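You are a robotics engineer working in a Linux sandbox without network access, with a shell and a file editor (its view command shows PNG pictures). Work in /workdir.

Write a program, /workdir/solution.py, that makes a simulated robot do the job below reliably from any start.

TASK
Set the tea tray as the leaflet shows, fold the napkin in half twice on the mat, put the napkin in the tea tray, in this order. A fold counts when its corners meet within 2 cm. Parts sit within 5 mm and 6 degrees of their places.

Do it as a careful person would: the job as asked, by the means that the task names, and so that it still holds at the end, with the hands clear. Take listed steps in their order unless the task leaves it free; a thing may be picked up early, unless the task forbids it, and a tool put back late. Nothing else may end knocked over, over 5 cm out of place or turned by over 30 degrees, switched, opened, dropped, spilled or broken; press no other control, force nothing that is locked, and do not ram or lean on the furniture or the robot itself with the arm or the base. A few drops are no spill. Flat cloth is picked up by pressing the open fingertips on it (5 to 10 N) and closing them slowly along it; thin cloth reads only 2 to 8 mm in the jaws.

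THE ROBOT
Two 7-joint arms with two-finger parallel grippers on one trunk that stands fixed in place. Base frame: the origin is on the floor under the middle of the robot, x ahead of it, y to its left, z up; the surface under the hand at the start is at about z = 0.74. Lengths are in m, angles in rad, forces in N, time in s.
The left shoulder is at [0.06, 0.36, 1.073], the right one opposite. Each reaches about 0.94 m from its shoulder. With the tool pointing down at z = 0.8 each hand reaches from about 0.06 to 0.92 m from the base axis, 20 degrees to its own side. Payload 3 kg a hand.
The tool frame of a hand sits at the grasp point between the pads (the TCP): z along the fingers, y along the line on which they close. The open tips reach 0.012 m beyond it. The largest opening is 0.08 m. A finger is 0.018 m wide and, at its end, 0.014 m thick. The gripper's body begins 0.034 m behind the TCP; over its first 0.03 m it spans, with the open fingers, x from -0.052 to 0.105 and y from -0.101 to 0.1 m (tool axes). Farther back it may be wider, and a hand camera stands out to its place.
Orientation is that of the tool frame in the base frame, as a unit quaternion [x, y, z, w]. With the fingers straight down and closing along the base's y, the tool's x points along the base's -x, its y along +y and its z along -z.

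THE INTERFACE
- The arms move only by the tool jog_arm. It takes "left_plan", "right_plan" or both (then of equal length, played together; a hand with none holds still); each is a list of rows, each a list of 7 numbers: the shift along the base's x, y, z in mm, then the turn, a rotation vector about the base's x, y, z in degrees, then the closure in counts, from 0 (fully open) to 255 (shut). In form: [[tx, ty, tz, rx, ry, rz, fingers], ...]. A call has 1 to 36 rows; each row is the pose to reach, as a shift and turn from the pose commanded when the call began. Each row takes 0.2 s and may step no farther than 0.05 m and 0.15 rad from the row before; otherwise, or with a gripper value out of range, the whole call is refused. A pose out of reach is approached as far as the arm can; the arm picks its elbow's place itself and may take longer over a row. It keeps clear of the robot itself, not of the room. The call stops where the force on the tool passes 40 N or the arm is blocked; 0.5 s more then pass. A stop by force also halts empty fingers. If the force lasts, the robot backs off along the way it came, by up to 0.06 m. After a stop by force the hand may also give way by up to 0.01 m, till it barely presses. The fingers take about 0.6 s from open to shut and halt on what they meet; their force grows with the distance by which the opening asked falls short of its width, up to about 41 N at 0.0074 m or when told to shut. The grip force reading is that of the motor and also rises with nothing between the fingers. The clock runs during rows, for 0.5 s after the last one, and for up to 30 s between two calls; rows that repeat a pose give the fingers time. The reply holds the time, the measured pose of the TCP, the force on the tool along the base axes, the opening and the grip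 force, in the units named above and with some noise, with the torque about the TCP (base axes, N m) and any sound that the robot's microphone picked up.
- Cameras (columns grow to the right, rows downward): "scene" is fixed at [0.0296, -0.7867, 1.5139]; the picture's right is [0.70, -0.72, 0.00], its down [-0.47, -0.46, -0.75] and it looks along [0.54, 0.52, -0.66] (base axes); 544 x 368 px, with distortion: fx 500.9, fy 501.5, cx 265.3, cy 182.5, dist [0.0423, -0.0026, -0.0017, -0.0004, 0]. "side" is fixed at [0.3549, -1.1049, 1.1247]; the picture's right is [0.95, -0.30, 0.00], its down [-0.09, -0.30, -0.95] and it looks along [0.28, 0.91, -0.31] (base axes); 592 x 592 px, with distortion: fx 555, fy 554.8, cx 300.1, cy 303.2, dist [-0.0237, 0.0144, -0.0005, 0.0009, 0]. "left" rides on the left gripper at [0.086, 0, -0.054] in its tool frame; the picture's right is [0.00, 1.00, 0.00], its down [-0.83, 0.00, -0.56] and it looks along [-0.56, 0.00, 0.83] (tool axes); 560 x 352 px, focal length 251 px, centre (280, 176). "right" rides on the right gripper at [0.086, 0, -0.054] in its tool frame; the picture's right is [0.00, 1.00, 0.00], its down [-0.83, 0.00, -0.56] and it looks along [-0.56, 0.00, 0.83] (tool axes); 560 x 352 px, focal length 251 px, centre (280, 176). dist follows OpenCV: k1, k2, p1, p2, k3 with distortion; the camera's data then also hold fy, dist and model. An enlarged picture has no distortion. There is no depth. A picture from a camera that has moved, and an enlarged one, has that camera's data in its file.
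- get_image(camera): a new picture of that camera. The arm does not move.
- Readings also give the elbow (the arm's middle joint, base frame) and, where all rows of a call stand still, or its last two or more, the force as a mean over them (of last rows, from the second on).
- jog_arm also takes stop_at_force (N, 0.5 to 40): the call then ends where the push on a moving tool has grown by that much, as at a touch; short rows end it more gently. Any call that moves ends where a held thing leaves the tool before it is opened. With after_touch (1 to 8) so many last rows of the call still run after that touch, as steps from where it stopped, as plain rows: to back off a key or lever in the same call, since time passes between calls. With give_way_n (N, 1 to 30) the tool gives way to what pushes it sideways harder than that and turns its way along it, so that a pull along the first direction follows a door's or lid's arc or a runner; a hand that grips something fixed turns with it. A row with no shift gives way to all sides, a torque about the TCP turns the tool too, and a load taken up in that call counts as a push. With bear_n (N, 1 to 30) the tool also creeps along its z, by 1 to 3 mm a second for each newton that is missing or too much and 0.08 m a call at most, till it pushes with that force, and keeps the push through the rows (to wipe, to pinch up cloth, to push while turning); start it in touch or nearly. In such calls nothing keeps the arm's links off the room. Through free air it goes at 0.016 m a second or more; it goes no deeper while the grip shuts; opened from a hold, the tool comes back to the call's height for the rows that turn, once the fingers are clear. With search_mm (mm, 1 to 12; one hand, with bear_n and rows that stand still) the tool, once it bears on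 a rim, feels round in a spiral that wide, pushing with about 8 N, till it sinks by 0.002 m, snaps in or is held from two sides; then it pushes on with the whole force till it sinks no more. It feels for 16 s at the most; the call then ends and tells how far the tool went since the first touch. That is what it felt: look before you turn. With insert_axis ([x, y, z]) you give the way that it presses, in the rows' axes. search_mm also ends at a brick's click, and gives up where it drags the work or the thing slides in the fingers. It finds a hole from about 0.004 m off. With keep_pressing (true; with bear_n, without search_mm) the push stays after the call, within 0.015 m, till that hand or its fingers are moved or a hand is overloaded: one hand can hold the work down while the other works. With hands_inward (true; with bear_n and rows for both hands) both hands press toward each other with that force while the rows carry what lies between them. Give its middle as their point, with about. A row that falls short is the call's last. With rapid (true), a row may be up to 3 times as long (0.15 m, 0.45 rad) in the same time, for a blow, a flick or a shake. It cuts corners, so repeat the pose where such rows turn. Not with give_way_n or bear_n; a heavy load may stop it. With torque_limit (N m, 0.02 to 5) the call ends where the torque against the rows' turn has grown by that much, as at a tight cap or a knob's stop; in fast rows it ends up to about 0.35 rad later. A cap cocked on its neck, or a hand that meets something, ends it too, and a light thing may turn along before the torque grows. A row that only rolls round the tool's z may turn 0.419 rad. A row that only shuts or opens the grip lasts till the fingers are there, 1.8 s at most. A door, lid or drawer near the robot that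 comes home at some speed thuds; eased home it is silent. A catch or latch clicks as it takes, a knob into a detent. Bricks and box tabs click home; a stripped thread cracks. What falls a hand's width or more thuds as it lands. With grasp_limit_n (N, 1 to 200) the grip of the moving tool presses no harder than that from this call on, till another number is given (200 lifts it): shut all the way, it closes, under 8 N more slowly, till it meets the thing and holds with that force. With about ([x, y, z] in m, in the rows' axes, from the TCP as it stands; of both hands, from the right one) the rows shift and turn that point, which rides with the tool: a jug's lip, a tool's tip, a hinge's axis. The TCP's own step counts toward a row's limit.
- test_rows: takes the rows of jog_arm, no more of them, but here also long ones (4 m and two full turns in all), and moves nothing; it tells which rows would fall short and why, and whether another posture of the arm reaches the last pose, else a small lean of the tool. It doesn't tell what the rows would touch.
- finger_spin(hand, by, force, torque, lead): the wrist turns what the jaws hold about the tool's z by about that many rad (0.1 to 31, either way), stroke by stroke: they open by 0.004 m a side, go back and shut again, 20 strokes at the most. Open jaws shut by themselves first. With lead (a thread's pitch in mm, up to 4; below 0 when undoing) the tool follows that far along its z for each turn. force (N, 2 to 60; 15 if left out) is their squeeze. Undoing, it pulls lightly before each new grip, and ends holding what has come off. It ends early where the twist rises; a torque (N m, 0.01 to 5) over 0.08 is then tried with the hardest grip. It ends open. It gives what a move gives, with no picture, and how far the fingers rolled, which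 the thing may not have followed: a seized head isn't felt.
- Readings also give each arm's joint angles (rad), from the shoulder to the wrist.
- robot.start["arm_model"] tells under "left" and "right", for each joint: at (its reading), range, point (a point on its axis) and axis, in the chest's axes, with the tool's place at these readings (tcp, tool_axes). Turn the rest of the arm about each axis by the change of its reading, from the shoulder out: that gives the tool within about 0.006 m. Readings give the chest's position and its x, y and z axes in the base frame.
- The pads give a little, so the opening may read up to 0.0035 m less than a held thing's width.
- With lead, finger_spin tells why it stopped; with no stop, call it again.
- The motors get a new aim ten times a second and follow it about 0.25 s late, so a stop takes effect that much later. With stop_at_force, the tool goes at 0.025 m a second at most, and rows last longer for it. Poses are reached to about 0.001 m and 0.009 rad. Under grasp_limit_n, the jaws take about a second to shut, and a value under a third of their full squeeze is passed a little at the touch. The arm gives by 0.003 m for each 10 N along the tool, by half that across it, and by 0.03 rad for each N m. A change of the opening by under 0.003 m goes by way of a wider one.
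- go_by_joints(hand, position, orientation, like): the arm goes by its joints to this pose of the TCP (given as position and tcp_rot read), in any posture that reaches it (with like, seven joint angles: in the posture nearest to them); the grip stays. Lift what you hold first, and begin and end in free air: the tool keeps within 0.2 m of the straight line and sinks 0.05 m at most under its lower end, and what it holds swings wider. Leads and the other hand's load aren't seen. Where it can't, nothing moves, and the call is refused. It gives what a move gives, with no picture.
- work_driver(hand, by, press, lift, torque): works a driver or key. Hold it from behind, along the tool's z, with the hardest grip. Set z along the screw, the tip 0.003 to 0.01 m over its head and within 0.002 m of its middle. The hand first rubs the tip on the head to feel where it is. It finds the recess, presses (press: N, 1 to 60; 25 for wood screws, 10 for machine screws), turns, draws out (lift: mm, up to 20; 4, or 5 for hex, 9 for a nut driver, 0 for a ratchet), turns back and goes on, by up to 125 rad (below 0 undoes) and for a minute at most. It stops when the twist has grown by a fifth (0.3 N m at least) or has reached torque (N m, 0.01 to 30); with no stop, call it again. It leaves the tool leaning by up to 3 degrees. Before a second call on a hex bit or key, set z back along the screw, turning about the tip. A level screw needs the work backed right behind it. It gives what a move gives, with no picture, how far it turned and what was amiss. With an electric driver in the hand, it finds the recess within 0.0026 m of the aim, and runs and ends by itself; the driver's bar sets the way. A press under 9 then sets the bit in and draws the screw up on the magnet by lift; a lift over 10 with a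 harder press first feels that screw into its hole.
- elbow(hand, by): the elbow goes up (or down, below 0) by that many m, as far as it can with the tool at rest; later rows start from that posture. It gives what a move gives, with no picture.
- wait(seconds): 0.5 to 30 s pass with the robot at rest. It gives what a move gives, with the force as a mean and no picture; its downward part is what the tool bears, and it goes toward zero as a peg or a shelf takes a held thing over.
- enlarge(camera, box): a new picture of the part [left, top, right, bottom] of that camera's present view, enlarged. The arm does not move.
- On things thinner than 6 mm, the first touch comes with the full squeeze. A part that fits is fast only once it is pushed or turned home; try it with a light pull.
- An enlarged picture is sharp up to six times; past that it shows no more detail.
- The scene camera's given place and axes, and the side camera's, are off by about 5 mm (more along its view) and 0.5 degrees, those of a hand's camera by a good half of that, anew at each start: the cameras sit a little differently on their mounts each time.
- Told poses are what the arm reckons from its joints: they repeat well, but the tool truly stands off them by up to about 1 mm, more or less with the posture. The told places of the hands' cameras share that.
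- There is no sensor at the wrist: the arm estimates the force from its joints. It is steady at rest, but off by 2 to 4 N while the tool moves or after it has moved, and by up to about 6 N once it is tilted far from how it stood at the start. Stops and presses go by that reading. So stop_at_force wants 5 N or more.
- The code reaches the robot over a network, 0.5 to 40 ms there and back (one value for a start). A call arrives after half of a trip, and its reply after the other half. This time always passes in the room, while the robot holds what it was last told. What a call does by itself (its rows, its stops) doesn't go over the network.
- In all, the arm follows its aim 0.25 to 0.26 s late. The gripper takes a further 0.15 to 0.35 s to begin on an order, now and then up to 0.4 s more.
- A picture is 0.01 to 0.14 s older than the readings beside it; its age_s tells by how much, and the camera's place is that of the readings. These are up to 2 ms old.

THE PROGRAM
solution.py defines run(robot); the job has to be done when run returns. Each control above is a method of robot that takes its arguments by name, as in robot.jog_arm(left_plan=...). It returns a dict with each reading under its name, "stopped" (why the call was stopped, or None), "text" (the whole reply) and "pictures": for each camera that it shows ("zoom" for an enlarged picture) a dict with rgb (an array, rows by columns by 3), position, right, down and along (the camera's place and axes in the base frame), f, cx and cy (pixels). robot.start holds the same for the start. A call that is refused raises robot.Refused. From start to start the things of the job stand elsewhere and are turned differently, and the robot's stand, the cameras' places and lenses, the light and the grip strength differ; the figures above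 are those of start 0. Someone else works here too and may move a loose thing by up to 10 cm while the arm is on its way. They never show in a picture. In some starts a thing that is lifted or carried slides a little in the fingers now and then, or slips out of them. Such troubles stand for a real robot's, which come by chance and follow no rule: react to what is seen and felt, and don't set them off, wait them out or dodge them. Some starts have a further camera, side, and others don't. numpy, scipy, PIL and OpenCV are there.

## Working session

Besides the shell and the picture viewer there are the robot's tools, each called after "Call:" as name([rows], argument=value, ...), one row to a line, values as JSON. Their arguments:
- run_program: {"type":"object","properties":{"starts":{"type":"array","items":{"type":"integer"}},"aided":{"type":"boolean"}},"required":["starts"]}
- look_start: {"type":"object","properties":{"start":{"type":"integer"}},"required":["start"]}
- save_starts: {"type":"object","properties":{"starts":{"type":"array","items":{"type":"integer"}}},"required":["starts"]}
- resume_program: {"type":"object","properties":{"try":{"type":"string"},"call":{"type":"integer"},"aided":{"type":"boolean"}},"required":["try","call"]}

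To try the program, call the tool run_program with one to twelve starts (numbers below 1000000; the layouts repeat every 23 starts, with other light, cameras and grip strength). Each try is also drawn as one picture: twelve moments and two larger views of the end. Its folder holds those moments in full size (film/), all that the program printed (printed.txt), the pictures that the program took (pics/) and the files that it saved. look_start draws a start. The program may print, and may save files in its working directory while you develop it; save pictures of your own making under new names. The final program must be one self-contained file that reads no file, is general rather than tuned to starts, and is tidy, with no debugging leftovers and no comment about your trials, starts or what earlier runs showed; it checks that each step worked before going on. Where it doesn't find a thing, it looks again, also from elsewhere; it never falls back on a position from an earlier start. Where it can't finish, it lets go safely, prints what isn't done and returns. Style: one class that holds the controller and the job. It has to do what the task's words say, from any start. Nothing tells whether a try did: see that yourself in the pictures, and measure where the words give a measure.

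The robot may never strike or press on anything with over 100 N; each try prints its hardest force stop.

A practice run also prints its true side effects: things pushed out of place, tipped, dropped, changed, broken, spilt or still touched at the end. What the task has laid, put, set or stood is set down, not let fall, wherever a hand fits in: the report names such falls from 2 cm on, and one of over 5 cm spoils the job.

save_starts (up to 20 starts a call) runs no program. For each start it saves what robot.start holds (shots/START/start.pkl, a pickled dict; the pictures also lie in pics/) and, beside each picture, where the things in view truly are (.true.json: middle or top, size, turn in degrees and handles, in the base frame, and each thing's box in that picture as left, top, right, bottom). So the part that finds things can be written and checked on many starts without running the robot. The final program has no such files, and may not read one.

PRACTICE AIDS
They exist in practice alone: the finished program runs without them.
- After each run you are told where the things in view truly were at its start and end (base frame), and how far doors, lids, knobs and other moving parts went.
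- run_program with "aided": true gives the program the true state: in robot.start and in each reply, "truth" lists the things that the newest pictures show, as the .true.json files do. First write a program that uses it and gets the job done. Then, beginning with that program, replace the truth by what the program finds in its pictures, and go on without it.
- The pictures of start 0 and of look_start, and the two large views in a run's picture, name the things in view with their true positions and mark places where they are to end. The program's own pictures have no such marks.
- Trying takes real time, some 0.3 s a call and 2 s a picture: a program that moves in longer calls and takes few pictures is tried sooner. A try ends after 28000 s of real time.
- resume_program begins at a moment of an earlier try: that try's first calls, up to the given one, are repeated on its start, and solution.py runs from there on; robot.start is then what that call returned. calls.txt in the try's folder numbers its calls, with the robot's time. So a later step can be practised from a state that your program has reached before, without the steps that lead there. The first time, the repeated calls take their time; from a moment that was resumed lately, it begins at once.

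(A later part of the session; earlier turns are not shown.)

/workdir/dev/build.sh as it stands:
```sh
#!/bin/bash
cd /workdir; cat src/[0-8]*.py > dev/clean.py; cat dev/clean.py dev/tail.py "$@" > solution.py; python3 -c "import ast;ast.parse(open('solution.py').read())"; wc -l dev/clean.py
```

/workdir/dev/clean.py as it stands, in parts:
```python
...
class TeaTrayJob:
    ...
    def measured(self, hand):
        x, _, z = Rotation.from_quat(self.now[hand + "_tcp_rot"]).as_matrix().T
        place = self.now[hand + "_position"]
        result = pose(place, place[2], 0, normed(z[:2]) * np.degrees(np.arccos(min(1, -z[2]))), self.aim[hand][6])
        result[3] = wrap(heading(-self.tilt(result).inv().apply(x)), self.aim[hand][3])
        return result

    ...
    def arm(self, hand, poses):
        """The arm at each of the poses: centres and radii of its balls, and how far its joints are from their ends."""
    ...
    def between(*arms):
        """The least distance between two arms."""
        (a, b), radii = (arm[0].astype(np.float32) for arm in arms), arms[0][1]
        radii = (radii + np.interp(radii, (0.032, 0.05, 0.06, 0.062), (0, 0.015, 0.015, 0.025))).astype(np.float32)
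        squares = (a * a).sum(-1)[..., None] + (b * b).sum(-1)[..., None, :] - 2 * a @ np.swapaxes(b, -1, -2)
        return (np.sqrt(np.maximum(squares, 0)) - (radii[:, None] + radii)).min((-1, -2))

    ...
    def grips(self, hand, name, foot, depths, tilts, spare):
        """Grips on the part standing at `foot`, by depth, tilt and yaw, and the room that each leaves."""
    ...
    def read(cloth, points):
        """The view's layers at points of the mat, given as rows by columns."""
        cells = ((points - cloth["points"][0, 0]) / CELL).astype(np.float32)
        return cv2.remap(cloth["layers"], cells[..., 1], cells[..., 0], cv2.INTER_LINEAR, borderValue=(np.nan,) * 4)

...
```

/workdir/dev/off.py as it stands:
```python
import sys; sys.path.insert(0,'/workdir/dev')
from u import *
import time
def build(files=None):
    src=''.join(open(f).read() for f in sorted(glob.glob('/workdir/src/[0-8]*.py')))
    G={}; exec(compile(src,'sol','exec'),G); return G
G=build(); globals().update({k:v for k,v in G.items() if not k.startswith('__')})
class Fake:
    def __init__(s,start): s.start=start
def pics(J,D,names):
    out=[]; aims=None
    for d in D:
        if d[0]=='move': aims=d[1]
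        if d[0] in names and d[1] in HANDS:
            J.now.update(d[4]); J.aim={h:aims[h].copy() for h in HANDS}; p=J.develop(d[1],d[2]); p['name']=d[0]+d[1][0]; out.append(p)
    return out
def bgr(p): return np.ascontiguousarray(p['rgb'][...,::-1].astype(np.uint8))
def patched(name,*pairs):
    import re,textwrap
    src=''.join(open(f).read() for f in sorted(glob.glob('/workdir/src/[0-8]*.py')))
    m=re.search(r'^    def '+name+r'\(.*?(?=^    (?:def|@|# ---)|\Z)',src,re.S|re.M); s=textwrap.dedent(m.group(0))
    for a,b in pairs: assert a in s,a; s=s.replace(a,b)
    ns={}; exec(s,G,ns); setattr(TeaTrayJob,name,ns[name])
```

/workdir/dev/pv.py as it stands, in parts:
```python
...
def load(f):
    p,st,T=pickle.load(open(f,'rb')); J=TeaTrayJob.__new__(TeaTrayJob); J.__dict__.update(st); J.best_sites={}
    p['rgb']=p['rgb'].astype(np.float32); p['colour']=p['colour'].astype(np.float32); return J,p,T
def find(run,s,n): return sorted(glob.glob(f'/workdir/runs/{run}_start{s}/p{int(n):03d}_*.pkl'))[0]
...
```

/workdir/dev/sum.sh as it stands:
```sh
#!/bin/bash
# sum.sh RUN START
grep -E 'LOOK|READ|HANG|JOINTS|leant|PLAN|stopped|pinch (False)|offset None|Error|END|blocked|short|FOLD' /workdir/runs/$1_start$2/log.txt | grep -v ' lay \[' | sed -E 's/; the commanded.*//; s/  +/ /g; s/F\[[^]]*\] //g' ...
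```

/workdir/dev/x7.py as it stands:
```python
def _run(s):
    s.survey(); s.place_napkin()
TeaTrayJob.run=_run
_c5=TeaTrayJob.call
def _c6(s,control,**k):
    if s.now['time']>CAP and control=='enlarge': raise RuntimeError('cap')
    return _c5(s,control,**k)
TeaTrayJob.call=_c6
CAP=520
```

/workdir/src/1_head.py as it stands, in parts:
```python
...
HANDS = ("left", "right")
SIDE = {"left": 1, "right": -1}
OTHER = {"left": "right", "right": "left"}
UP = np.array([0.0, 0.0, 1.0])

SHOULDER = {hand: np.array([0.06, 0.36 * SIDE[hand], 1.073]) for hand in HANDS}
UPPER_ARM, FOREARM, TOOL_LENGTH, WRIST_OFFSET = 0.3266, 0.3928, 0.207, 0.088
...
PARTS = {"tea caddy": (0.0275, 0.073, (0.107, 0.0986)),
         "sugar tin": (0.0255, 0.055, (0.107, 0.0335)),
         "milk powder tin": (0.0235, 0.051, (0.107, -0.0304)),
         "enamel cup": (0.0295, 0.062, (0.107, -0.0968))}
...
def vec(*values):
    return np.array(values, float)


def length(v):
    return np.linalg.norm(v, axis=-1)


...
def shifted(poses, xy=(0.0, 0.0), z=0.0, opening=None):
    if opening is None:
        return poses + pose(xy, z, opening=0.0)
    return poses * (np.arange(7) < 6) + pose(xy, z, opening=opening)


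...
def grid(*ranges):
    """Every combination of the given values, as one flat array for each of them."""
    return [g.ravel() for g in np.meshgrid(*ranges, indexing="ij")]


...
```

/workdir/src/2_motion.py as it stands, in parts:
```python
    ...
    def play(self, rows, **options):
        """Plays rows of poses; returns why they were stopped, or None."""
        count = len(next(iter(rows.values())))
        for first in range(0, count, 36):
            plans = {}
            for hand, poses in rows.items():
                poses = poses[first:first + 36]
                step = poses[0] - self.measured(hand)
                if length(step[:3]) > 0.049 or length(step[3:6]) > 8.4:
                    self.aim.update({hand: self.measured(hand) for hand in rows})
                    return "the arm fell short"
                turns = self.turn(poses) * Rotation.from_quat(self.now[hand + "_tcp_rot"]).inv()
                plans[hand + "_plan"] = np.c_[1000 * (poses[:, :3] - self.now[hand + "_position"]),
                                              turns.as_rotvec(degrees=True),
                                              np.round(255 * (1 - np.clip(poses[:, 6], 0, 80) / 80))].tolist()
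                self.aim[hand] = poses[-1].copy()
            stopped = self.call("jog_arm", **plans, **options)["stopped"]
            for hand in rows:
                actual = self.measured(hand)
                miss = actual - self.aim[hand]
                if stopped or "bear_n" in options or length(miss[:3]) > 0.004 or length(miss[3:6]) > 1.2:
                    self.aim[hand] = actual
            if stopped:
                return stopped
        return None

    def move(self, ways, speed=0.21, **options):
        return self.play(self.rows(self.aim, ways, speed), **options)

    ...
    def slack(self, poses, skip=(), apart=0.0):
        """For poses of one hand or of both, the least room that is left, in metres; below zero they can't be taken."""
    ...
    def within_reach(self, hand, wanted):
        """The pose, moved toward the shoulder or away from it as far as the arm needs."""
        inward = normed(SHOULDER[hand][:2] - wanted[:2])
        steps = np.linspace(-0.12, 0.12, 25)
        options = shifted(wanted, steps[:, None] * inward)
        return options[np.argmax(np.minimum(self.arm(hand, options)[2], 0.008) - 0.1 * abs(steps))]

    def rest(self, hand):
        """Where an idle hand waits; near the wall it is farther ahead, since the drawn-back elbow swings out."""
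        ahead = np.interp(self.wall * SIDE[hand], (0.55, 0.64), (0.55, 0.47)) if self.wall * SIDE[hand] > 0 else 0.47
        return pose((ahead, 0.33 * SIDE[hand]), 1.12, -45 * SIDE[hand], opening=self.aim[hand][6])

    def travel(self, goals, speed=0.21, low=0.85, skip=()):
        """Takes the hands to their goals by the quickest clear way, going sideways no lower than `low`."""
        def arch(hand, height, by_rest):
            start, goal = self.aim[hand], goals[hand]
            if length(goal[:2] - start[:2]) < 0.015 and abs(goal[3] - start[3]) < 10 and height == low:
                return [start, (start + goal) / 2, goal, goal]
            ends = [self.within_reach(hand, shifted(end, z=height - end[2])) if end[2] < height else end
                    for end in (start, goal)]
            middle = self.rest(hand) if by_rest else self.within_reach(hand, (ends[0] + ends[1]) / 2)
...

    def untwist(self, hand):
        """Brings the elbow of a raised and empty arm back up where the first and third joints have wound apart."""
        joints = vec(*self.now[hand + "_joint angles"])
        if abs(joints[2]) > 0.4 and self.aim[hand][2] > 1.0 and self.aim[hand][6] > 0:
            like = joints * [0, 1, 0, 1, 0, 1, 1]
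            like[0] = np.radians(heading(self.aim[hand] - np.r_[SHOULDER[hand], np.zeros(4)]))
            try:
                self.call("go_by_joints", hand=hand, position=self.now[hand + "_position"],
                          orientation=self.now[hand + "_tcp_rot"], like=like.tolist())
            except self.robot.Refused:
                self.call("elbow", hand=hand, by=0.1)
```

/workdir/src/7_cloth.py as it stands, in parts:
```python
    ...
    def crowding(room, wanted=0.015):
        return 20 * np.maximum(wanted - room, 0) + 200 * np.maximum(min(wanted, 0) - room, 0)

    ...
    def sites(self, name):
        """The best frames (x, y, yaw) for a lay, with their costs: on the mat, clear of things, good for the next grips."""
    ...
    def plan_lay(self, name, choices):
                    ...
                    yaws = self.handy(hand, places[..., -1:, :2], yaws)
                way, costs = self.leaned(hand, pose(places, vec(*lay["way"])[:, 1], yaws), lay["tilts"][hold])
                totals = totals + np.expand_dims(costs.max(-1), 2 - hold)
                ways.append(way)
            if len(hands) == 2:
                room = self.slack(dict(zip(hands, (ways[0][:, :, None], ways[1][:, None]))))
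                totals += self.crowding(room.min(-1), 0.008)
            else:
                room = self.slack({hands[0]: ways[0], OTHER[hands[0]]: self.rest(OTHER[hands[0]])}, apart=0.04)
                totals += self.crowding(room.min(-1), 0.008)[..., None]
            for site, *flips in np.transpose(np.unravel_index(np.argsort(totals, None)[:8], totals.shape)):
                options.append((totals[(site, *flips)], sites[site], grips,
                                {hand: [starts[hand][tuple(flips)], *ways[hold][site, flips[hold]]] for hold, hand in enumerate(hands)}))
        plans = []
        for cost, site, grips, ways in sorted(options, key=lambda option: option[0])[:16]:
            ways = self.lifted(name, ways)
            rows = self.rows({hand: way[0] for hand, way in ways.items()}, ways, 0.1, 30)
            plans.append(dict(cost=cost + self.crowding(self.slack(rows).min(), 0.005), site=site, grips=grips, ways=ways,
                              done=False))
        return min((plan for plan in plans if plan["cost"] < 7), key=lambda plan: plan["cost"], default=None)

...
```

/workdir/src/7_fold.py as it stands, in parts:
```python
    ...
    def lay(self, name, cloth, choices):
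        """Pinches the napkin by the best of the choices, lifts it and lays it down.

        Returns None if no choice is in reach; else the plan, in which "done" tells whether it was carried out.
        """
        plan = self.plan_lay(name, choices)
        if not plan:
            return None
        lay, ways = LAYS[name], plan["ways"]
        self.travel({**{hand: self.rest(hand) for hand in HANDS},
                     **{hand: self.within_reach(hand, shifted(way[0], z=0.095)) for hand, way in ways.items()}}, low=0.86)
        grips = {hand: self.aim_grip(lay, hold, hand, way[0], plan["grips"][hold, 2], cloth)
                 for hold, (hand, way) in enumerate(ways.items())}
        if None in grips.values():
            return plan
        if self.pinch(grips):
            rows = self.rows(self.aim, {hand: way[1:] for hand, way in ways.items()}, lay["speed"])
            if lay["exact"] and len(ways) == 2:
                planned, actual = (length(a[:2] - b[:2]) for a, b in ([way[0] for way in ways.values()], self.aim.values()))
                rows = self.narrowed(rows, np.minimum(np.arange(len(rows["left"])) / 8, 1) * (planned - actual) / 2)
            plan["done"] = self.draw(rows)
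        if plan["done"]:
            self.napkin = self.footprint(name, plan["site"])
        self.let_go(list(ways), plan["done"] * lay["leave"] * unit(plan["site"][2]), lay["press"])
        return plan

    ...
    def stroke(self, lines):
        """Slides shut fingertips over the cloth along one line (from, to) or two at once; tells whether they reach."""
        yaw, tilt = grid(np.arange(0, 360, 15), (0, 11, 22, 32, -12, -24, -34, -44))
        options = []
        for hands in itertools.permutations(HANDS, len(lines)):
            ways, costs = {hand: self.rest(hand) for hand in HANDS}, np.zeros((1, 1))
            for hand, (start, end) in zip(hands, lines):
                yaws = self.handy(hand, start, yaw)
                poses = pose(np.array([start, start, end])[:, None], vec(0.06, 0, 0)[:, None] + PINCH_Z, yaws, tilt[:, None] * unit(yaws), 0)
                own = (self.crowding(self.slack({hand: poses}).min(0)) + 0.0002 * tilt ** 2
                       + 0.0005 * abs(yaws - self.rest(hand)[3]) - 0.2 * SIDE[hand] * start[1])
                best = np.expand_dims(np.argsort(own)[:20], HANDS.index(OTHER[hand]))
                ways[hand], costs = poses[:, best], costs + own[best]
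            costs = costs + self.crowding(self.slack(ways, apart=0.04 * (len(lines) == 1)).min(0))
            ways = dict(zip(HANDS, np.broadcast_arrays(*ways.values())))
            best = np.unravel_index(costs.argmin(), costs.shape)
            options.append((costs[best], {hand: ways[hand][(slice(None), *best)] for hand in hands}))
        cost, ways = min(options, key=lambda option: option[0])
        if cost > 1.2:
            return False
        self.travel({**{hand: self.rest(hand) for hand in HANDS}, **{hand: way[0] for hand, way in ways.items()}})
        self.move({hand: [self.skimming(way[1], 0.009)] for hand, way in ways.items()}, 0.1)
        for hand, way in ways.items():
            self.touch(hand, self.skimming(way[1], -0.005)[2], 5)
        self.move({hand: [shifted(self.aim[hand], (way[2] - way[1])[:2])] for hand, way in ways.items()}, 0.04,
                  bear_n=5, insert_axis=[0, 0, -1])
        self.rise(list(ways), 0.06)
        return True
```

```bash
cd /workdir; grep -B3 -A8 'PLAN rope cost 1.76' runs/061_start3/log.txt | cut -c1-420 | sed -E 's/  +/ /g'; dev/sum.sh 061 3 | head -20; cd dev; cat > t25.py <<'EOF'
from pv import *
for n in (20,21,22):
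    J,p,T=load(find('061',3,n)); m={h:J.measured(h) for h in HANDS}; A={h:J.arm(h,m[h]) for h in HANDS}
    print(n,m,J.between(*A.values()),J.wall,[ (J.now[h+'_elbow'],A[h][0][-3]*2-SHOULDER[h]) for h in HANDS])
EOF
python3 t25.py
```

```text
 -> part_layers False
 112.2 #45 lay [sheet, <cloth>, []] 
 112.2 #45 lay [rope, <cloth>, [[1.5000, [[0.4386, 0.247, -102.9339]]], [1.5000, [[0.4381, 0.0599, 84.4324]]], [1.5000, [[0.3682, 0.1461, -8.7289]]]]] 
 PLAN rope cost 1.76 site [0.401, 0.2952, 89.8084] r [0.439 0.247] 77>90 t0 L0
 pic p015_halve_lay right 
 119.3 #48 offset [<cloth>, <cloth>, [0.4386, 0.247], False] 
 -> offset [0.004, 0.0004]
 119.3 #48 pinch [{right:{down:[0.4426, 0.2474, 0.758, 77.0661, 0.0, 0.0, 46.0], sweep:[-0.0, -0.0], bare:False, thin:0.0008, thick:0.0200}}] 
 . r[0.4439, 0.2481, 0.7679] F[1.5, -1.1, 2.2] w0.0462 g0.2 touch
 . r[0.4444, 0.2478, 0.7567] F[3.1, 1.0, 7.1] w0.0033 g4.3 
 -> pinch True
 . r[0.4394, 0.2477, 0.8676] F[-0.8, 0.7, -2.1] w0.0033 g4.7 right hand out of reach, approached as far as the arm can: row 4 (row 4: the arm would meet the other arm; short by 0.015 m and 0.0 rad)
 19.5 #15 LOOK p9 area 0.25 0.40 0.99 0.40 0.40 [102 121 166 229] [229 195]
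 FOLD dists [76, 102, 107, 118, 124, 155] open 0.24 mid [0.421, 0.071]
 PLAN rope cost -0.06 site [0.388, -0.098, 254.8084] l [0.48 0.108] -105>75 t-12 L12
 JOINTS go_by_joints left [0.6, -0.4, -0.5, 2.1, -0.2, 1.4, -0.6] [0.1, -0.4, 0.0, 2.1, 0.0, 1.4, -0.7] None
 61.5 #28 LOOK p11 area 0.41 0.95 0.40 0.40 0.70 [185 103 381 308] [441 202]
 FOLD dists [48, 128, 173, 260, 302, 430] open 0.4 mid [0.428, 0.097]
 PLAN sheet cost 1.66 site [0.5906, 0.1545, -0.1916] l [0.443 0.263] 74>45 t-32 L32 r [0.496 0.13 ] 180>135 t0 L12
 . l[0.2964, 0.267, 1.0814] w0.0015 g22.0 r[0.3131, 0.0701, 1.0835] w0.003 g21.9 stopped in row 15 (right hand): the force on the tool passed its limit at 41 N (the readi
 JOINTS go_by_joints right [0.2, -0.2, 0.8, 2.2, -0.4, 0.8, -1.9] [0.5, -0.2, 0.5, 2.2, -0.5, 0.9, -1.9] None
 112.2 #45 LOOK p14 area 0.31 0.40 0.40 0.57 0.40 [236 167 123 165] [262 211]
 FOLD dists [79, 85, 135, 141, 146, 225] open 0.3 mid [0.45, 0.127]
 PLAN rope cost 1.76 site [0.401, 0.2952, 89.8084] r [0.439 0.247] 77>90 t0 L0
 . r[0.4394, 0.2477, 0.8676] w0.0033 g4.7 right hand out of reach, approached as far as the arm can: row 4 (row 4: the arm would meet the other arm; short by 0.015 m and 
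 . r[0.4393, 0.2478, 0.8674] w0.0033 g4.2 right hand out of reach, approached as far as the arm can: row 1 (row 1: the arm would meet the other arm; short by 0.015 m and 
 . r[0.4393, 0.2478, 0.8674] w0.0033 g4.0 right hand out of reach, approached as far as the arm can: row 1 (row 1: the arm would meet the other arm; short by 0.015 m and 
 . r[0.4393, 0.2479, 0.8675] w0.0466 g0.1 right hand out of reach, approached as far as the arm can: row 1 (row 1: the arm would meet the other arm; short by 0.022 m and 
 . l[0.5054, 0.33, 1.1196] w0.047 g0.1 r[0.4392, 0.2457, 0.8685] w0.0466 g0.1 left hand out of reach, approached as far as the arm can: row 1 (row 1: the arm would meet t
 . l[0.5037, 0.3286, 1.1216] w0.0799 g0.1 r[0.4392, 0.2457, 0.8686] w0.0466 g0.0 right hand out of reach, approached as far as the arm can: row 1 (row 1: the arm would me
 . l[0.5064, 0.3272, 1.1231] w0.0799 g0.0 r[0.4404, 0.2412, 0.8713] w0.0795 g0.1 right hand out of reach, approached as far as the arm can: row 1 (row 1: the arm would me
 . l[0.5049, 0.3214, 1.1247] w0.0799 g0.0 r[0.4407, 0.2358, 0.8733] w0.0795 g0.0 right hand out of reach, approached as far as the arm can: row 1 (row 1: the arm would me
20 {'left': array([  0.5064,   0.3272,   1.1231, -44.6668,  -0.53  ,   0.2177,  80.    ]), 'right': array([ 0.4404,  0.2412,  0.8713, 76.7649,  0.0898,  0.0711, 80.    ])} -0.027169142 0.6010000000000013 [([0.0348, 0.363, 1.399], array([0.0347, 0.3619, 1.3986])), ([0.2451, -0.155, 1.2481], array([ 0.2053, -0.1303,  1.254 ]))]
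21 {'left': array([  0.5049,   0.3214,   1.1247, -45.6451,  -0.7281,   0.9278,  80.    ]), 'right': array([ 0.4407,  0.2358,  0.8733, 76.3531,  0.1094,  0.2318, 80.    ])} -0.02793235 0.6010000000000013 [([0.0341, 0.363, 1.399], array([0.0343, 0.3624, 1.3986])), ([0.2439, -0.1592, 1.253], array([ 0.2046, -0.1338,  1.2589]))]
22 {'left': array([  0.5048,   0.3215,   1.1246, -45.6451,  -0.7281,   0.9278,  46.    ]), 'right': array([ 0.4401,  0.2345,  0.8744, 76.3531,  0.1094,  0.2318, 80.    ])} -0.017116398 0.6010000000000013 [([0.0341, 0.363, 1.399], array([0.0342, 0.3624, 1.3986])), ([0.244, -0.1599, 1.254], array([ 0.204 , -0.1348,  1.2606]))]
```

```bash
cd /workdir; python3 - <<'EOF'
def sub(f,old,new):
    s=open(f).read(); assert s.count(old)==1,(f,old,s.count(old)); open(f,'w').write(s.replace(old,new))
f='src/2_motion.py'
sub(f,'''                if stopped or "bear_n" in options or length(miss[:3]) > 0.004 or length(miss[3:6]) > 1.2:
                    self.aim[hand] = actual
''','''                if not stopped and "bear_n" not in options and (length(miss[:3]) > 0.015 or length(miss[3:6]) > 6):
                    stopped = FELL_SHORT
                if stopped or "bear_n" in options or length(miss[:3]) > 0.004 or length(miss[3:6]) > 1.2:
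                    self.aim[hand] = actual
''')
sub(f,'''                if not stopped and "bear_n" not in options and (length(miss[:3]) > 0.015 or length(miss[3:6]) > 6):
                    stopped = FELL_SHORT
                if stopped or "bear_n" in options or length(miss[:3]) > 0.004 or length(miss[3:6]) > 1.2:
                    self.aim[hand] = actual
''','''                if stopped or "bear_n" in options or length(miss[:3]) > 0.004 or length(miss[3:6]) > 1.2:
                    self.aim[hand] = actual
                if "bear_n" not in options and (length(miss[:3]) > 0.015 or length(miss[3:6]) > 6):
                    stopped = stopped or FELL_SHORT
''')
sub(f,'return "the arm fell short"','return FELL_SHORT')
sub('src/1_head.py','UP = np.array([0.0, 0.0, 1.0])\n','UP = np.array([0.0, 0.0, 1.0])\nFELL_SHORT = "the arm fell short"\n')
s=open(f).read()
a=s.index('    def travel('); b=s.index('    def untwist(')
s=s[:a]+'''    def aside(self, hand, poses):
        """A waiting place that keeps the hand out of the way while the other takes these poses."""
        x, y, z = grid((0, -0.1, 0.1), vec(0, 0.1, 0.2) * SIDE[hand], (0, 0.08))
        options = shifted(self.rest(hand), np.c_[x, y], z)
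        room = self.between(self.arm(hand, options[:, None]), self.arm(OTHER[hand], poses)).min(1)
        worth = np.minimum(room, 0.06) + 2 * np.minimum(self.slack({hand: options}), 0.03) - 0.04 * length(np.c_[x, y, z])
        return options[np.argmax(worth)]

    def separate(self):
        """Moves arms that stand in each other's way apart, a step at a time."""
        x, y, z = grid(*[(0, -0.03, 0.03)] * 3)
        for hand in HANDS * 4:
            options = shifted(self.aim[hand], np.c_[x, y], np.maximum(z, min(0.9 - self.aim[hand][2], 0)))
            room = self.between(self.arm(hand, options), self.arm(OTHER[hand], self.aim[OTHER[hand]]))
            if room[0] > 0.03:
                return
            self.move({hand: [options[np.argmax(room + 2 * np.minimum(self.slack({hand: options}), 0.005))]]}, 0.08)

    def route(self, goals, low):
        """The quickest clear way to the goals that goes sideways no lower than `low`, as stages of ways; or None."""
        def arch(hand, height, by_rest):
            start, goal = self.aim[hand], goals[hand]
            if length(goal[:2] - start[:2]) < 0.015 and abs(goal[3] - start[3]) < 10 and height == low:
                return [start, (start + goal) / 2, goal, goal]
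            ends = [self.within_reach(hand, shifted(end, z=height - end[2])) if end[2] < height else end
                    for end in (start, goal)]
            middle = self.rest(hand) if by_rest else self.within_reach(hand, (ends[0] + ends[1]) / 2)
            return [ends[0], middle, ends[1], goal]

        orders = [[list(goals)]] + ([[[hand], [OTHER[hand]]] for hand in HANDS] if len(goals) == 2 else [])
        ends = {hand: np.array([self.aim[hand], goals.get(hand, self.aim[hand])]) for hand in HANDS}
        wanted = min(0.02, self.slack(ends).min() - 0.002)
        options = []
        for by_rest, height, order in itertools.product((False, True), (low, 0.92, 1.0, 1.07, 1.15), orders):
            place, least, count = dict(self.aim), 1.0, 0
            stages = [{hand: arch(hand, max(height, low), by_rest) for hand in group} for group in order]
            for ways in stages:
                rows = self.rows(place, ways, 0.1, 25)
                least = min(least, self.slack({**place, **rows}).min())
                count += len(next(iter(rows.values())))
                place.update({hand: way[-1] for hand, way in ways.items()})
            options.append((count + 6000 * max(0, wanted - least), least, stages))
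            if least >= wanted:
                break
        _, least, stages = min(options, key=lambda option: option[0])
        return stages if least > min(wanted, 0) - 0.006 else None

    def travel(self, goals, speed=0.21, low=0.85):
        """Takes the hands to their goals; an idle hand that is in the way steps aside. Tells whether they got there."""
        for _ in range(3):
            stages = self.route(goals, low)
            if stages and not any(self.move(ways, speed) for ways in stages):
                for hand in goals:
                    self.untwist(hand)
                return True
            self.separate()
            for hand in set(HANDS) - set(goals):
                goals = {**goals, hand: self.aside(hand, np.array([self.aim[OTHER[hand]], goals[OTHER[hand]]]))}
        return False

'''+s[b:]
open(f,'w').write(s)
f='src/7_cloth.py'
sub(f,'''            else:
                room = self.slack({hands[0]: ways[0], OTHER[hands[0]]: self.rest(OTHER[hands[0]])}, apart=0.04)
                totals += self.crowding(room.min(-1), 0.008)[..., None]
''','''            else:
                totals -= 0.4 * SIDE[hands[0]] * (sites[:, 1, None, None] + grips[0, 1])
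''')
sub(f,'''            plans.append(dict(cost=cost + self.crowding(self.slack(rows).min(), 0.005), site=site, grips=grips, ways=ways,
                              done=False))
''','''            idle = {OTHER[hand]: self.aside(OTHER[hand], own) for hand, own in rows.items() if len(rows) == 1}
            cost += self.crowding(self.slack({**rows, **idle}).min(), 0.005)
            plans.append(dict(cost=cost, site=site, grips=grips, ways=ways, idle=idle, done=False))
''')
f='src/7_fold.py'
sub(f,'''        self.travel({**{hand: self.rest(hand) for hand in HANDS},
                     **{hand: self.within_reach(hand, shifted(way[0], z=0.095)) for hand, way in ways.items()}}, low=0.86)
''','''        above = {hand: self.within_reach(hand, shifted(way[0], z=0.095)) for hand, way in ways.items()}
        if not self.travel({**above, **plan["idle"]}, low=0.86):
            return None
''')
sub(f,'''        if cost > 1.2:
            return False
        self.travel({**{hand: self.rest(hand) for hand in HANDS}, **{hand: way[0] for hand, way in ways.items()}})
''','''        if cost > 1.2 or not self.travel({hand: ways[hand][0] if hand in ways else self.rest(hand) for hand in HANDS}):
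            return False
''')
EOF
grep -n "travel(" src/*.py
```

```text
src/2_motion.py:219:    def travel(self, goals, speed=0.21, low=0.85):
src/3_see.py:126:        self.travel(goals)
src/5_tins.py:51:            self.travel({hand: pose((ahead, 0.29 * SIDE[hand]), 1.17, yaw * SIDE[hand], (lean, 0)) for hand in HANDS})
src/5_tins.py:126:        self.travel(goals, low=0.86)
src/5_tins.py:168:        self.travel(goals, 0.18, 0.83 + PARTS[self.load[hand]][1] - hold[0])
src/7_fold.py:14:        if not self.travel({**above, **plan["idle"]}, low=0.86):
src/7_fold.py:151:        if cost > 1.2 or not self.travel({hand: ways[hand][0] if hand in ways else self.rest(hand) for hand in HANDS}):
```

```bash
cd /workdir; python3 - <<'EOF'
def sub(f,old,new):
    s=open(f).read(); assert s.count(old)==1,(f,old,s.count(old)); open(f,'w').write(s.replace(old,new))
f='src/2_motion.py'
sub(f,'''            if stages and not any(self.move(ways, speed) for ways in stages):
                for hand in goals:
                    self.untwist(hand)
                return True
''','''            stopped = next(filter(None, (self.move(ways, speed) for ways in stages)), None) if stages else FELL_SHORT
            if not stopped:
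                for hand in goals:
                    self.untwist(hand)
                return True
            if "force" in stopped:
                break
''')
f='src/5_tins.py'
sub(f,'''        self.travel(goals, low=0.86)
''','''        if not self.travel(goals, low=0.86):
            return False
''')
sub(f,'''        self.travel(goals, 0.18, 0.83 + PARTS[self.load[hand]][1] - hold[0])
''','''        if not self.travel(goals, 0.18, 0.83 + PARTS[self.load[hand]][1] - hold[0]):
            raise RuntimeError(f"there is no clear way for the {self.load[hand]}")
''')
EOF
grep -h "stopped in" runs/05[0-9]_start*/log.txt | sed -E 's/.*stopped in row [0-9]+ \([a-z ]+\): //; s/[0-9.]+/N/g' | cut -c1-110 | sort | uniq -c | sort -rn | head; dev/build.sh dev/c1.py dev/x7.py; cd dev; python3 t10.py 3 | head -4
```

```text
     53 the force on the tool passed its limit at N N (the readings are from after the stop); the commanded pose is no
     16 the held thing left the tool; the commanded pose is now the measured one
     12 the arm was blocked (forearm on something outside); the commanded pose is now the measured one
      7 the arm was blocked; the commanded pose is now the measured one
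      5 it sank and bears again, or is held from two sides; the commanded pose is now the measured one
      3 the arm was blocked (forearm on the other arm); the commanded pose is now the measured one
      1 the force on the tool passed its limit at N N (the readings are from after the stop) (forearm on the other arm
      1 the arm was blocked (upper arm on something outside); the commanded pose is now the measured one
      1 the arm was blocked (arm near the other arm); the commanded pose is now the measured one
1709 dev/clean.py
start 3 mat [0.42  0.095 0.   ] leaf [  0.6444   0.073  174.5      0.211 ] tray [  0.4394  -0.3983 165.175 ]
   rope     2.7s cost 0.09 room 0.016 mid [0.08 0.03] dir 75 over 0.022 l 30>-105 t-12 L12
   triangle 3.6s cost 0.26 room 0.027 mid [0.02 0.03] dir -180 over -0.010 r 75>90 t-12 L12 l -105>-90 t11 L24
   sheet    3.7s cost 0.61 room 0.021 mid [ 0.04 -0.09] dir -180 over 0.015 r 90>45 t-12 L12 l -180>-45 t0 L12
```

```bash
cd /workdir; python3 - <<'EOF'
def sub(f,old,new):
    s=open(f).read(); assert s.count(old)==1,(f,old,s.count(old)); open(f,'w').write(s.replace(old,new))
f='src/2_motion.py'
sub(f,'''            if "force" in stopped:
                break
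            self.separate()
''','''            self.separate()
            if "force" in stopped or "blocked" in stopped:
                break
''')
EOF
dev/build.sh dev/c1.py dev/x7.py
```

```text
1709 dev/clean.py
```

Call:
run_program(starts=[0,1,3,6,7,9,10,13,17,19,20,21], aided=true)

```text
start 0: the program ran to its end; ended at 436 s after 187 calls; force stops 0; side effects: none; picture: runs/062_start0/film.png
truly, at the start (base frame, m): tea tray middle [0.597, -0.429, 0.751], turned 28.0 degrees; tea caddy middle [0.768, 0.355, 0.776], turned -107.0 degrees; sugar tin middle [0.587, 0.372, 0.767], turned 173.0 degrees; milk powder tin middle [0.488, 0.379, 0.765], turned 177.0 degrees; enamel cup middle [0.672, 0.409, 0.771], turned 69.0 degrees; napkin middle [0.58, 0.03, 0.762], its own corners [[0.534, 0.124, 0.744], [0.552, 0.016, 0.744], [0.627, 0.014, 0.773], [0.614, 0.112, 0.747]], 24% lying open; mat top [0.57, 0.045, 0.743], turned -90.0 degrees; tea tray top [0.564, -0.446, 0.746], turned 28.0 degrees; tea tray leaflet middle [0.925, -0.056, 0.873], turned -87.0 degrees
truly, at the end (base frame, m): tea tray middle [0.597, -0.429, 0.751], turned 28.0 degrees; tea caddy middle [0.768, 0.355, 0.776], turned -107.0 degrees; sugar tin middle [0.587, 0.372, 0.768], turned 173.0 degrees; milk powder tin middle [0.488, 0.379, 0.765], turned 177.0 degrees; enamel cup middle [0.672, 0.409, 0.771], turned 69.0 degrees; napkin middle [0.556, -0.441, 0.75], its own corners [[0.448, -0.401, 0.759], [0.471, -0.409, 0.757], [0.452, -0.421, 0.751], [0.564, -0.401, 0.755]], 25% lying open; mat top [0.57, 0.045, 0.743], turned -90.0 degrees; tea tray top [0.564, -0.446, 0.746], turned 28.0 degrees

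start 1: the program ran to its end; ended at 551 s after 235 calls; force stops 0; side effects: none; picture: runs/062_start1/film.png
truly, at the start (base frame, m): tea tray middle [0.684, 0.454, 0.751], turned -78.0 degrees; tea caddy middle [0.867, -0.374, 0.776], turned -127.0 degrees; sugar tin middle [0.777, -0.448, 0.767], turned 17.0 degrees; milk powder tin middle [0.691, -0.345, 0.765], turned 46.0 degrees; enamel cup middle [0.564, -0.432, 0.771], turned 130.0 degrees; napkin middle [0.728, -0.033, 0.761], its own corners [[0.774, -0.114, 0.745], [0.736, -0.011, 0.744], [0.603, 0.085, 0.745], [0.727, -0.104, 0.744]], 29% lying open; mat top [0.73, -0.045, 0.743], turned 90.0 degrees; tea tray top [0.676, 0.492, 0.746], turned -78.0 degrees; tea tray leaflet middle [0.378, 0.017, 0.873], turned 91.0 degrees
truly, at the end (base frame, m): tea tray middle [0.684, 0.454, 0.751], turned -78.0 degrees; tea caddy middle [0.867, -0.374, 0.776], turned -127.0 degrees; sugar tin middle [0.777, -0.448, 0.767], turned 17.0 degrees; milk powder tin middle [0.691, -0.345, 0.765], turned 46.0 degrees; enamel cup middle [0.564, -0.432, 0.771], turned 130.0 degrees; napkin middle [0.687, 0.072, 0.752], its own corners [[0.618, 0.001, 0.744], [0.618, 0.018, 0.747], [0.612, 0.02, 0.743], [0.619, 0.005, 0.744]], 23% lying open; mat top [0.73, -0.045, 0.743], turned 90.0 degrees; tea tray top [0.676, 0.492, 0.746], turned -78.0 degrees
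RuntimeError('cap')

start 3: the program ran to its end; ended at 278 s after 116 calls; force stops 0; side effects: none; picture: runs/062_start3/film.png
truly, at the start (base frame, m): tea tray middle [0.44, -0.398, 0.751], turned 165.0 degrees; tea caddy middle [0.376, 0.415, 0.776], turned 141.0 degrees; sugar tin middle [0.282, 0.432, 0.767], turned -170.0 degrees; milk powder tin middle [0.479, 0.425, 0.765], turned -119.0 degrees; enamel cup middle [0.625, 0.362, 0.771], turned 33.0 degrees; napkin middle [0.421, 0.071, 0.76], its own corners [[0.376, 0.168, 0.772], [0.395, 0.063, 0.744], [0.468, 0.043, 0.774], [0.491, 0.142, 0.744]], 24% lying open; tea tray top [0.477, -0.408, 0.746], turned 165.0 degrees; tea tray leaflet middle [0.74, 0.064, 0.873], turned -95.0 degrees
truly, at the end (base frame, m): tea tray middle [0.44, -0.398, 0.751], turned 165.0 degrees; tea caddy middle [0.376, 0.415, 0.776], turned 141.0 degrees; sugar tin middle [0.282, 0.432, 0.767], turned -170.0 degrees; milk powder tin middle [0.479, 0.425, 0.765], turned -119.0 degrees; enamel cup middle [0.625, 0.362, 0.771], turned 33.0 degrees; napkin middle [0.469, -0.397, 0.751], its own corners [[0.399, -0.31, 0.748], [0.426, -0.311, 0.76], [0.433, -0.299, 0.753], [0.427, -0.304, 0.751]], 26% lying open; mat top [0.42, 0.095, 0.743], turned -90.0 degrees; tea tray top [0.477, -0.408, 0.746], turned 165.0 degrees

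start 6: the program ran to its end; ended at 385 s after 178 calls; force stops 3, the hardest at 40 N; side effects: none; picture: runs/062_start6/film.png
truly, at the start (base frame, m): tea tray middle [0.548, -0.343, 0.751], turned 167.0 degrees; tea caddy middle [0.825, 0.315, 0.776], turned -155.0 degrees; sugar tin middle [0.588, 0.524, 0.767], turned 85.0 degrees; milk powder tin middle [0.702, 0.391, 0.765], turned -50.0 degrees; enamel cup middle [0.485, 0.487, 0.771], turned 0.0 degrees; napkin middle [0.524, 0.078, 0.761], its own corners [[0.434, 0.126, 0.744], [0.495, 0.047, 0.743], [0.635, -0.031, 0.744], [0.529, 0.152, 0.744]], 30% lying open; mat top [0.52, 0.095, 0.743], turned -90.0 degrees; tea tray top [0.586, -0.351, 0.746], turned 167.0 degrees; tea tray leaflet middle [0.858, -0.032, 0.873], turned -93.0 degrees
truly, at the end (base frame, m): tea tray middle [0.548, -0.343, 0.751], turned 167.0 degrees; tea caddy middle [0.825, 0.315, 0.776], turned -155.0 degrees; sugar tin middle [0.588, 0.524, 0.767], turned 85.0 degrees; milk powder tin middle [0.702, 0.391, 0.765], turned -50.0 degrees; enamel cup middle [0.485, 0.487, 0.771], turned 0.0 degrees; napkin middle [0.524, 0.156, 0.745], its own corners [[0.446, -0.009, 0.744], [0.453, -0.004, 0.761], [0.447, 0.319, 0.748], [0.446, 0.327, 0.744]], 48% lying open; mat top [0.52, 0.095, 0.743], turned -90.0 degrees; tea tray top [0.586, -0.351, 0.746], turned 167.0 degrees; tea tray leaflet middle [0.858, -0.032, 0.873], turned -93.0 degrees

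start 7: the program ran to its end; ended at 522 s after 206 calls; force stops 1, the hardest at 40 N; side effects: none; picture: runs/062_start7/film.png
truly, at the start (base frame, m): tea tray middle [0.689, 0.429, 0.751], turned 73.0 degrees; tea caddy middle [0.525, -0.356, 0.776], turned 80.0 degrees; sugar tin middle [0.776, -0.414, 0.767], turned 123.0 degrees; milk powder tin middle [0.664, -0.382, 0.765], turned 129.0 degrees; enamel cup middle [0.896, -0.399, 0.771], turned 46.0 degrees; napkin middle [0.772, -0.021, 0.761], its own corners [[0.89, -0.042, 0.754], [0.792, 0.019, 0.744], [0.753, -0.009, 0.786], [0.754, -0.094, 0.744]], 24% lying open; mat top [0.73, -0.045, 0.743], turned 90.0 degrees; tea tray top [0.678, 0.393, 0.746], turned 73.0 degrees; tea tray leaflet middle [0.388, -0.016, 0.873], turned 93.0 degrees
truly, at the end (base frame, m): tea tray middle [0.689, 0.429, 0.751], turned 73.0 degrees; tea caddy middle [0.525, -0.356, 0.776], turned 80.0 degrees; sugar tin middle [0.776, -0.414, 0.767], turned 123.0 degrees; milk powder tin middle [0.664, -0.382, 0.765], turned 129.0 degrees; enamel cup middle [0.896, -0.399, 0.771], turned 46.0 degrees; napkin middle [0.645, 0.014, 0.745], its own corners [[0.542, 0.082, 0.741], [0.768, 0.203, 0.758], [0.824, -0.113, 0.747], [0.508, -0.164, 0.746]], 83% lying open; mat top [0.73, -0.045, 0.743], turned 90.0 degrees; tea tray top [0.678, 0.393, 0.746], turned 73.0 degrees; tea tray leaflet middle [0.384, -0.016, 0.873], turned 92.0 degrees
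RuntimeError('cap')

start 9: the program ran to its end; ended at 554 s after 224 calls; force stops 1, the hardest at 40 N; side effects: none; picture: runs/062_start9/film.png
truly, at the start (base frame, m): tea tray middle [0.512, -0.371, 0.751], turned -162.0 degrees; tea caddy middle [0.826, 0.295, 0.776], turned -46.0 degrees; sugar tin middle [0.432, 0.463, 0.767], turned 3.0 degrees; milk powder tin middle [0.66, 0.414, 0.765], turned -51.0 degrees; enamel cup middle [0.539, 0.498, 0.771], turned 101.0 degrees; napkin middle [0.502, 0.113, 0.76], its own corners [[0.448, 0.207, 0.744], [0.479, 0.094, 0.744], [0.543, -0.033, 0.744], [0.547, 0.193, 0.744]], 31% lying open; mat top [0.52, 0.095, 0.743], turned -90.0 degrees; tea tray top [0.548, -0.36, 0.746], turned -162.0 degrees; tea tray leaflet middle [0.849, -0.033, 0.873], turned -99.0 degrees
truly, at the end (base frame, m): tea tray middle [0.512, -0.371, 0.751], turned -162.0 degrees; tea caddy middle [0.826, 0.295, 0.776], turned -46.0 degrees; sugar tin middle [0.432, 0.463, 0.767], turned 3.0 degrees; milk powder tin middle [0.66, 0.414, 0.765], turned -51.0 degrees; enamel cup middle [0.539, 0.498, 0.771], turned 101.0 degrees; napkin middle [0.544, -0.316, 0.759], its own corners [[0.553, -0.189, 0.741], [0.444, -0.315, 0.747], [0.479, -0.304, 0.747], [0.584, -0.18, 0.755]], 28% lying open; mat top [0.52, 0.095, 0.743], turned -90.0 degrees; tea tray top [0.548, -0.36, 0.746], turned -162.0 degrees
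RuntimeError('cap')

start 10: the program ran to its end; ended at 562 s after 247 calls; force stops 0; side effects: none; picture: runs/062_start10/film.png
truly, at the start (base frame, m): tea tray middle [0.68, -0.398, 0.751], turned -83.0 degrees; tea caddy middle [0.859, 0.368, 0.776], turned 49.0 degrees; sugar tin middle [0.7, 0.322, 0.767], turned 26.0 degrees; milk powder tin middle [0.553, 0.413, 0.765], turned 97.0 degrees; enamel cup middle [0.709, 0.435, 0.771], turned 96.0 degrees; napkin middle [0.694, 0.019, 0.763], its own corners [[0.615, 0.078, 0.753], [0.672, -0.026, 0.744], [0.82, -0.076, 0.745], [0.682, 0.105, 0.745]], 29% lying open; mat top [0.67, 0.045, 0.743], turned -90.0 degrees; tea tray top [0.676, -0.36, 0.746], turned -83.0 degrees; tea tray leaflet middle [0.998, -0.202, 0.873], turned -94.0 degrees
truly, at the end (base frame, m): tea tray middle [0.68, -0.398, 0.751], turned -83.0 degrees; tea caddy middle [0.859, 0.368, 0.776], turned 49.0 degrees; sugar tin middle [0.7, 0.322, 0.767], turned 26.0 degrees; milk powder tin middle [0.553, 0.413, 0.765], turned 97.0 degrees; enamel cup middle [0.709, 0.435, 0.771], turned 96.0 degrees; napkin middle [0.614, 0.02, 0.752], its own corners [[0.606, -0.079, 0.744], [0.606, -0.084, 0.751], [0.617, -0.08, 0.752], [0.625, -0.047, 0.745]], 22% lying open; mat top [0.67, 0.045, 0.743], turned -90.0 degrees; tea tray top [0.676, -0.36, 0.746], turned -83.0 degrees; tea tray leaflet middle [0.998, -0.202, 0.873], turned -94.0 degrees

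start 13: the program ran to its end; ended at 527 s after 208 calls; force stops 0; side effects: none; picture: runs/062_start13/film.png
truly, at the start (base frame, m): tea tray middle [0.761, 0.34, 0.751], turned -158.0 degrees; tea caddy middle [0.482, -0.402, 0.776], turned 44.0 degrees; sugar tin middle [0.798, -0.507, 0.767], turned 0.0 degrees; milk powder tin middle [0.89, -0.506, 0.765], turned 136.0 degrees; enamel cup middle [0.669, -0.447, 0.771], turned 129.0 degrees; napkin middle [0.8, -0.156, 0.761], its own corners [[0.921, -0.18, 0.749], [0.84, -0.112, 0.743], [0.739, -0.152, 0.797], [0.819, -0.285, 0.744]], 29% lying open; mat top [0.78, -0.145, 0.743], turned 90.0 degrees; tea tray top [0.796, 0.354, 0.746], turned -158.0 degrees; tea tray leaflet middle [0.439, 0.02, 0.873], turned 88.0 degrees
truly, at the end (base frame, m): tea tray middle [0.761, 0.34, 0.751], turned -158.0 degrees; tea caddy middle [0.482, -0.402, 0.776], turned 44.0 degrees; sugar tin middle [0.798, -0.507, 0.767], turned 0.0 degrees; milk powder tin middle [0.89, -0.506, 0.765], turned 136.0 degrees; enamel cup middle [0.669, -0.447, 0.771], turned 129.0 degrees; napkin middle [0.715, -0.089, 0.745], its own corners [[0.863, 0.018, 0.748], [0.863, 0.017, 0.749], [0.696, -0.266, 0.754], [0.688, -0.247, 0.744]], 50% lying open; mat top [0.78, -0.145, 0.743], turned 90.0 degrees; tea tray top [0.796, 0.354, 0.746], turned -158.0 degrees; tea tray leaflet middle [0.434, 0.023, 0.873], turned 88.0 degrees
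RuntimeError('cap')

start 17: the program ran to its end; ended at 287 s after 131 calls; force stops 1, the hardest at 40 N; side effects: none; picture: runs/062_start17/film.png
truly, at the start (base frame, m): tea tray middle [0.704, 0.314, 0.751], turned -9.0 degrees; tea caddy middle [0.462, -0.37, 0.776], turned 135.0 degrees; sugar tin middle [0.743, -0.543, 0.767], turned -50.0 degrees; milk powder tin middle [0.592, -0.551, 0.765], turned -152.0 degrees; enamel cup middle [0.798, -0.448, 0.771], turned -68.0 degrees; napkin middle [0.73, -0.151, 0.761], its own corners [[0.795, -0.237, 0.749], [0.752, -0.134, 0.744], [0.699, -0.1, 0.801], [0.698, -0.251, 0.744]], 28% lying open; mat top [0.73, -0.145, 0.743], turned 90.0 degrees; tea tray top [0.666, 0.32, 0.746], turned -9.0 degrees; tea tray leaflet middle [0.395, -0.072, 0.873], turned 83.0 degrees
truly, at the end (base frame, m): tea tray middle [0.704, 0.314, 0.751], turned -9.0 degrees; tea caddy middle [0.462, -0.37, 0.776], turned 135.0 degrees; sugar tin middle [0.743, -0.543, 0.767], turned -50.0 degrees; milk powder tin middle [0.592, -0.551, 0.765], turned -152.0 degrees; enamel cup middle [0.798, -0.448, 0.771], turned -68.0 degrees; napkin middle [0.69, -0.069, 0.748], its own corners [[0.833, -0.007, 0.744], [0.825, 0.056, 0.747], [0.696, -0.252, 0.749], [0.689, -0.225, 0.747]], 47% lying open; mat top [0.73, -0.145, 0.743], turned 90.0 degrees; tea tray top [0.666, 0.32, 0.746], turned -9.0 degrees; tea tray leaflet middle [0.395, -0.072, 0.873], turned 83.0 degrees

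start 19: the program ran to its end; ended at 424 s after 191 calls; force stops 0; side effects: none; picture: runs/062_start19/film.png
truly, at the start (base frame, m): tea tray middle [0.695, 0.275, 0.751], turned -62.0 degrees; tea caddy middle [0.602, -0.6, 0.776], turned -168.0 degrees; sugar tin middle [0.632, -0.511, 0.767], turned -45.0 degrees; milk powder tin middle [0.77, -0.599, 0.765], turned -48.0 degrees; enamel cup middle [0.862, -0.587, 0.771], turned -15.0 degrees; napkin middle [0.73, -0.207, 0.76], its own corners [[0.764, -0.284, 0.745], [0.755, -0.18, 0.744], [0.682, -0.069, 0.744], [0.686, -0.287, 0.744]], 30% lying open; mat top [0.73, -0.195, 0.743], turned 90.0 degrees; tea tray top [0.678, 0.309, 0.746], turned -62.0 degrees; tea tray leaflet middle [0.373, -0.061, 0.873], turned 89.0 degrees
truly, at the end (base frame, m): tea tray middle [0.695, 0.275, 0.751], turned -62.0 degrees; tea caddy middle [0.602, -0.6, 0.776], turned -168.0 degrees; sugar tin middle [0.632, -0.511, 0.767], turned -45.0 degrees; milk powder tin middle [0.77, -0.599, 0.765], turned -48.0 degrees; enamel cup middle [0.862, -0.587, 0.771], turned -15.0 degrees; napkin middle [0.651, -0.093, 0.748], its own corners [[0.794, -0.006, 0.744], [0.575, -0.232, 0.748], [0.685, -0.243, 0.754], [0.79, -0.026, 0.745]], 45% lying open; mat top [0.73, -0.195, 0.743], turned 90.0 degrees; tea tray top [0.678, 0.309, 0.746], turned -62.0 degrees; tea tray leaflet middle [0.373, -0.061, 0.873], turned 89.0 degrees

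start 20: the program ran to its end; ended at 543 s after 249 calls; force stops 1, the hardest at 40 N; side effects: none; picture: runs/062_start20/film.png
truly, at the start (base frame, m): tea tray middle [0.715, 0.281, 0.751], turned 28.0 degrees; tea caddy middle [0.829, -0.496, 0.776], turned 180.0 degrees; sugar tin middle [0.895, -0.574, 0.767], turned -169.0 degrees; milk powder tin middle [0.754, -0.525, 0.765], turned 163.0 degrees; enamel cup middle [0.79, -0.62, 0.771], turned -112.0 degrees; napkin middle [0.724, -0.12, 0.761], its own corners [[0.758, -0.211, 0.76], [0.76, -0.106, 0.744], [0.712, 0.041, 0.744], [0.663, -0.187, 0.744]], 30% lying open; mat top [0.73, -0.195, 0.743], turned 90.0 degrees; tea tray top [0.682, 0.264, 0.746], turned 28.0 degrees; tea tray leaflet middle [0.366, -0.138, 0.873], turned 89.0 degrees
truly, at the end (base frame, m): tea tray middle [0.715, 0.281, 0.751], turned 28.0 degrees; tea caddy middle [0.829, -0.496, 0.776], turned 180.0 degrees; sugar tin middle [0.895, -0.574, 0.767], turned -169.0 degrees; milk powder tin middle [0.754, -0.525, 0.765], turned 163.0 degrees; enamel cup middle [0.79, -0.62, 0.771], turned -112.0 degrees; napkin middle [0.666, -0.084, 0.755], its own corners [[0.641, -0.187, 0.744], [0.62, -0.158, 0.755], [0.616, -0.17, 0.746], [0.653, -0.173, 0.744]], 22% lying open; mat top [0.73, -0.195, 0.743], turned 90.0 degrees; tea tray top [0.682, 0.264, 0.746], turned 28.0 degrees; tea tray leaflet middle [0.365, -0.138, 0.873], turned 90.0 degrees
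RuntimeError('cap')

start 21: the program ran to its end; ended at 534 s after 221 calls; force stops 2, the hardest at 42 N; side effects: none; picture: runs/062_start21/film.png
truly, at the start (base frame, m): tea tray middle [0.687, 0.353, 0.751], turned 158.0 degrees; tea caddy middle [0.527, -0.487, 0.776], turned -28.0 degrees; sugar tin middle [0.714, -0.503, 0.767], turned -19.0 degrees; milk powder tin middle [0.841, -0.55, 0.765], turned 166.0 degrees; enamel cup middle [0.719, -0.422, 0.771], turned -174.0 degrees; napkin middle [0.751, -0.171, 0.761], its own corners [[0.81, -0.255, 0.744], [0.8, -0.148, 0.744], [0.73, -0.128, 0.789], [0.709, -0.276, 0.744]], 28% lying open; mat top [0.73, -0.145, 0.743], turned 90.0 degrees; tea tray top [0.722, 0.339, 0.746], turned 158.0 degrees; tea tray leaflet middle [0.421, -0.066, 0.873], turned 88.0 degrees
truly, at the end (base frame, m): tea tray middle [0.687, 0.353, 0.751], turned 158.0 degrees; tea caddy middle [0.527, -0.487, 0.776], turned -28.0 degrees; sugar tin middle [0.714, -0.503, 0.767], turned -19.0 degrees; milk powder tin middle [0.841, -0.55, 0.765], turned 166.0 degrees; enamel cup middle [0.719, -0.422, 0.771], turned -174.0 degrees; napkin middle [0.669, 0.002, 0.751], its own corners [[0.594, -0.075, 0.744], [0.598, -0.087, 0.744], [0.598, -0.087, 0.752], [0.634, -0.074, 0.745]], 25% lying open; mat top [0.73, -0.145, 0.743], turned 90.0 degrees; tea tray top [0.722, 0.339, 0.746], turned 158.0 degrees; tea tray leaflet middle [0.42, -0.065, 0.873], turned 89.0 degrees
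RuntimeError('cap')
```

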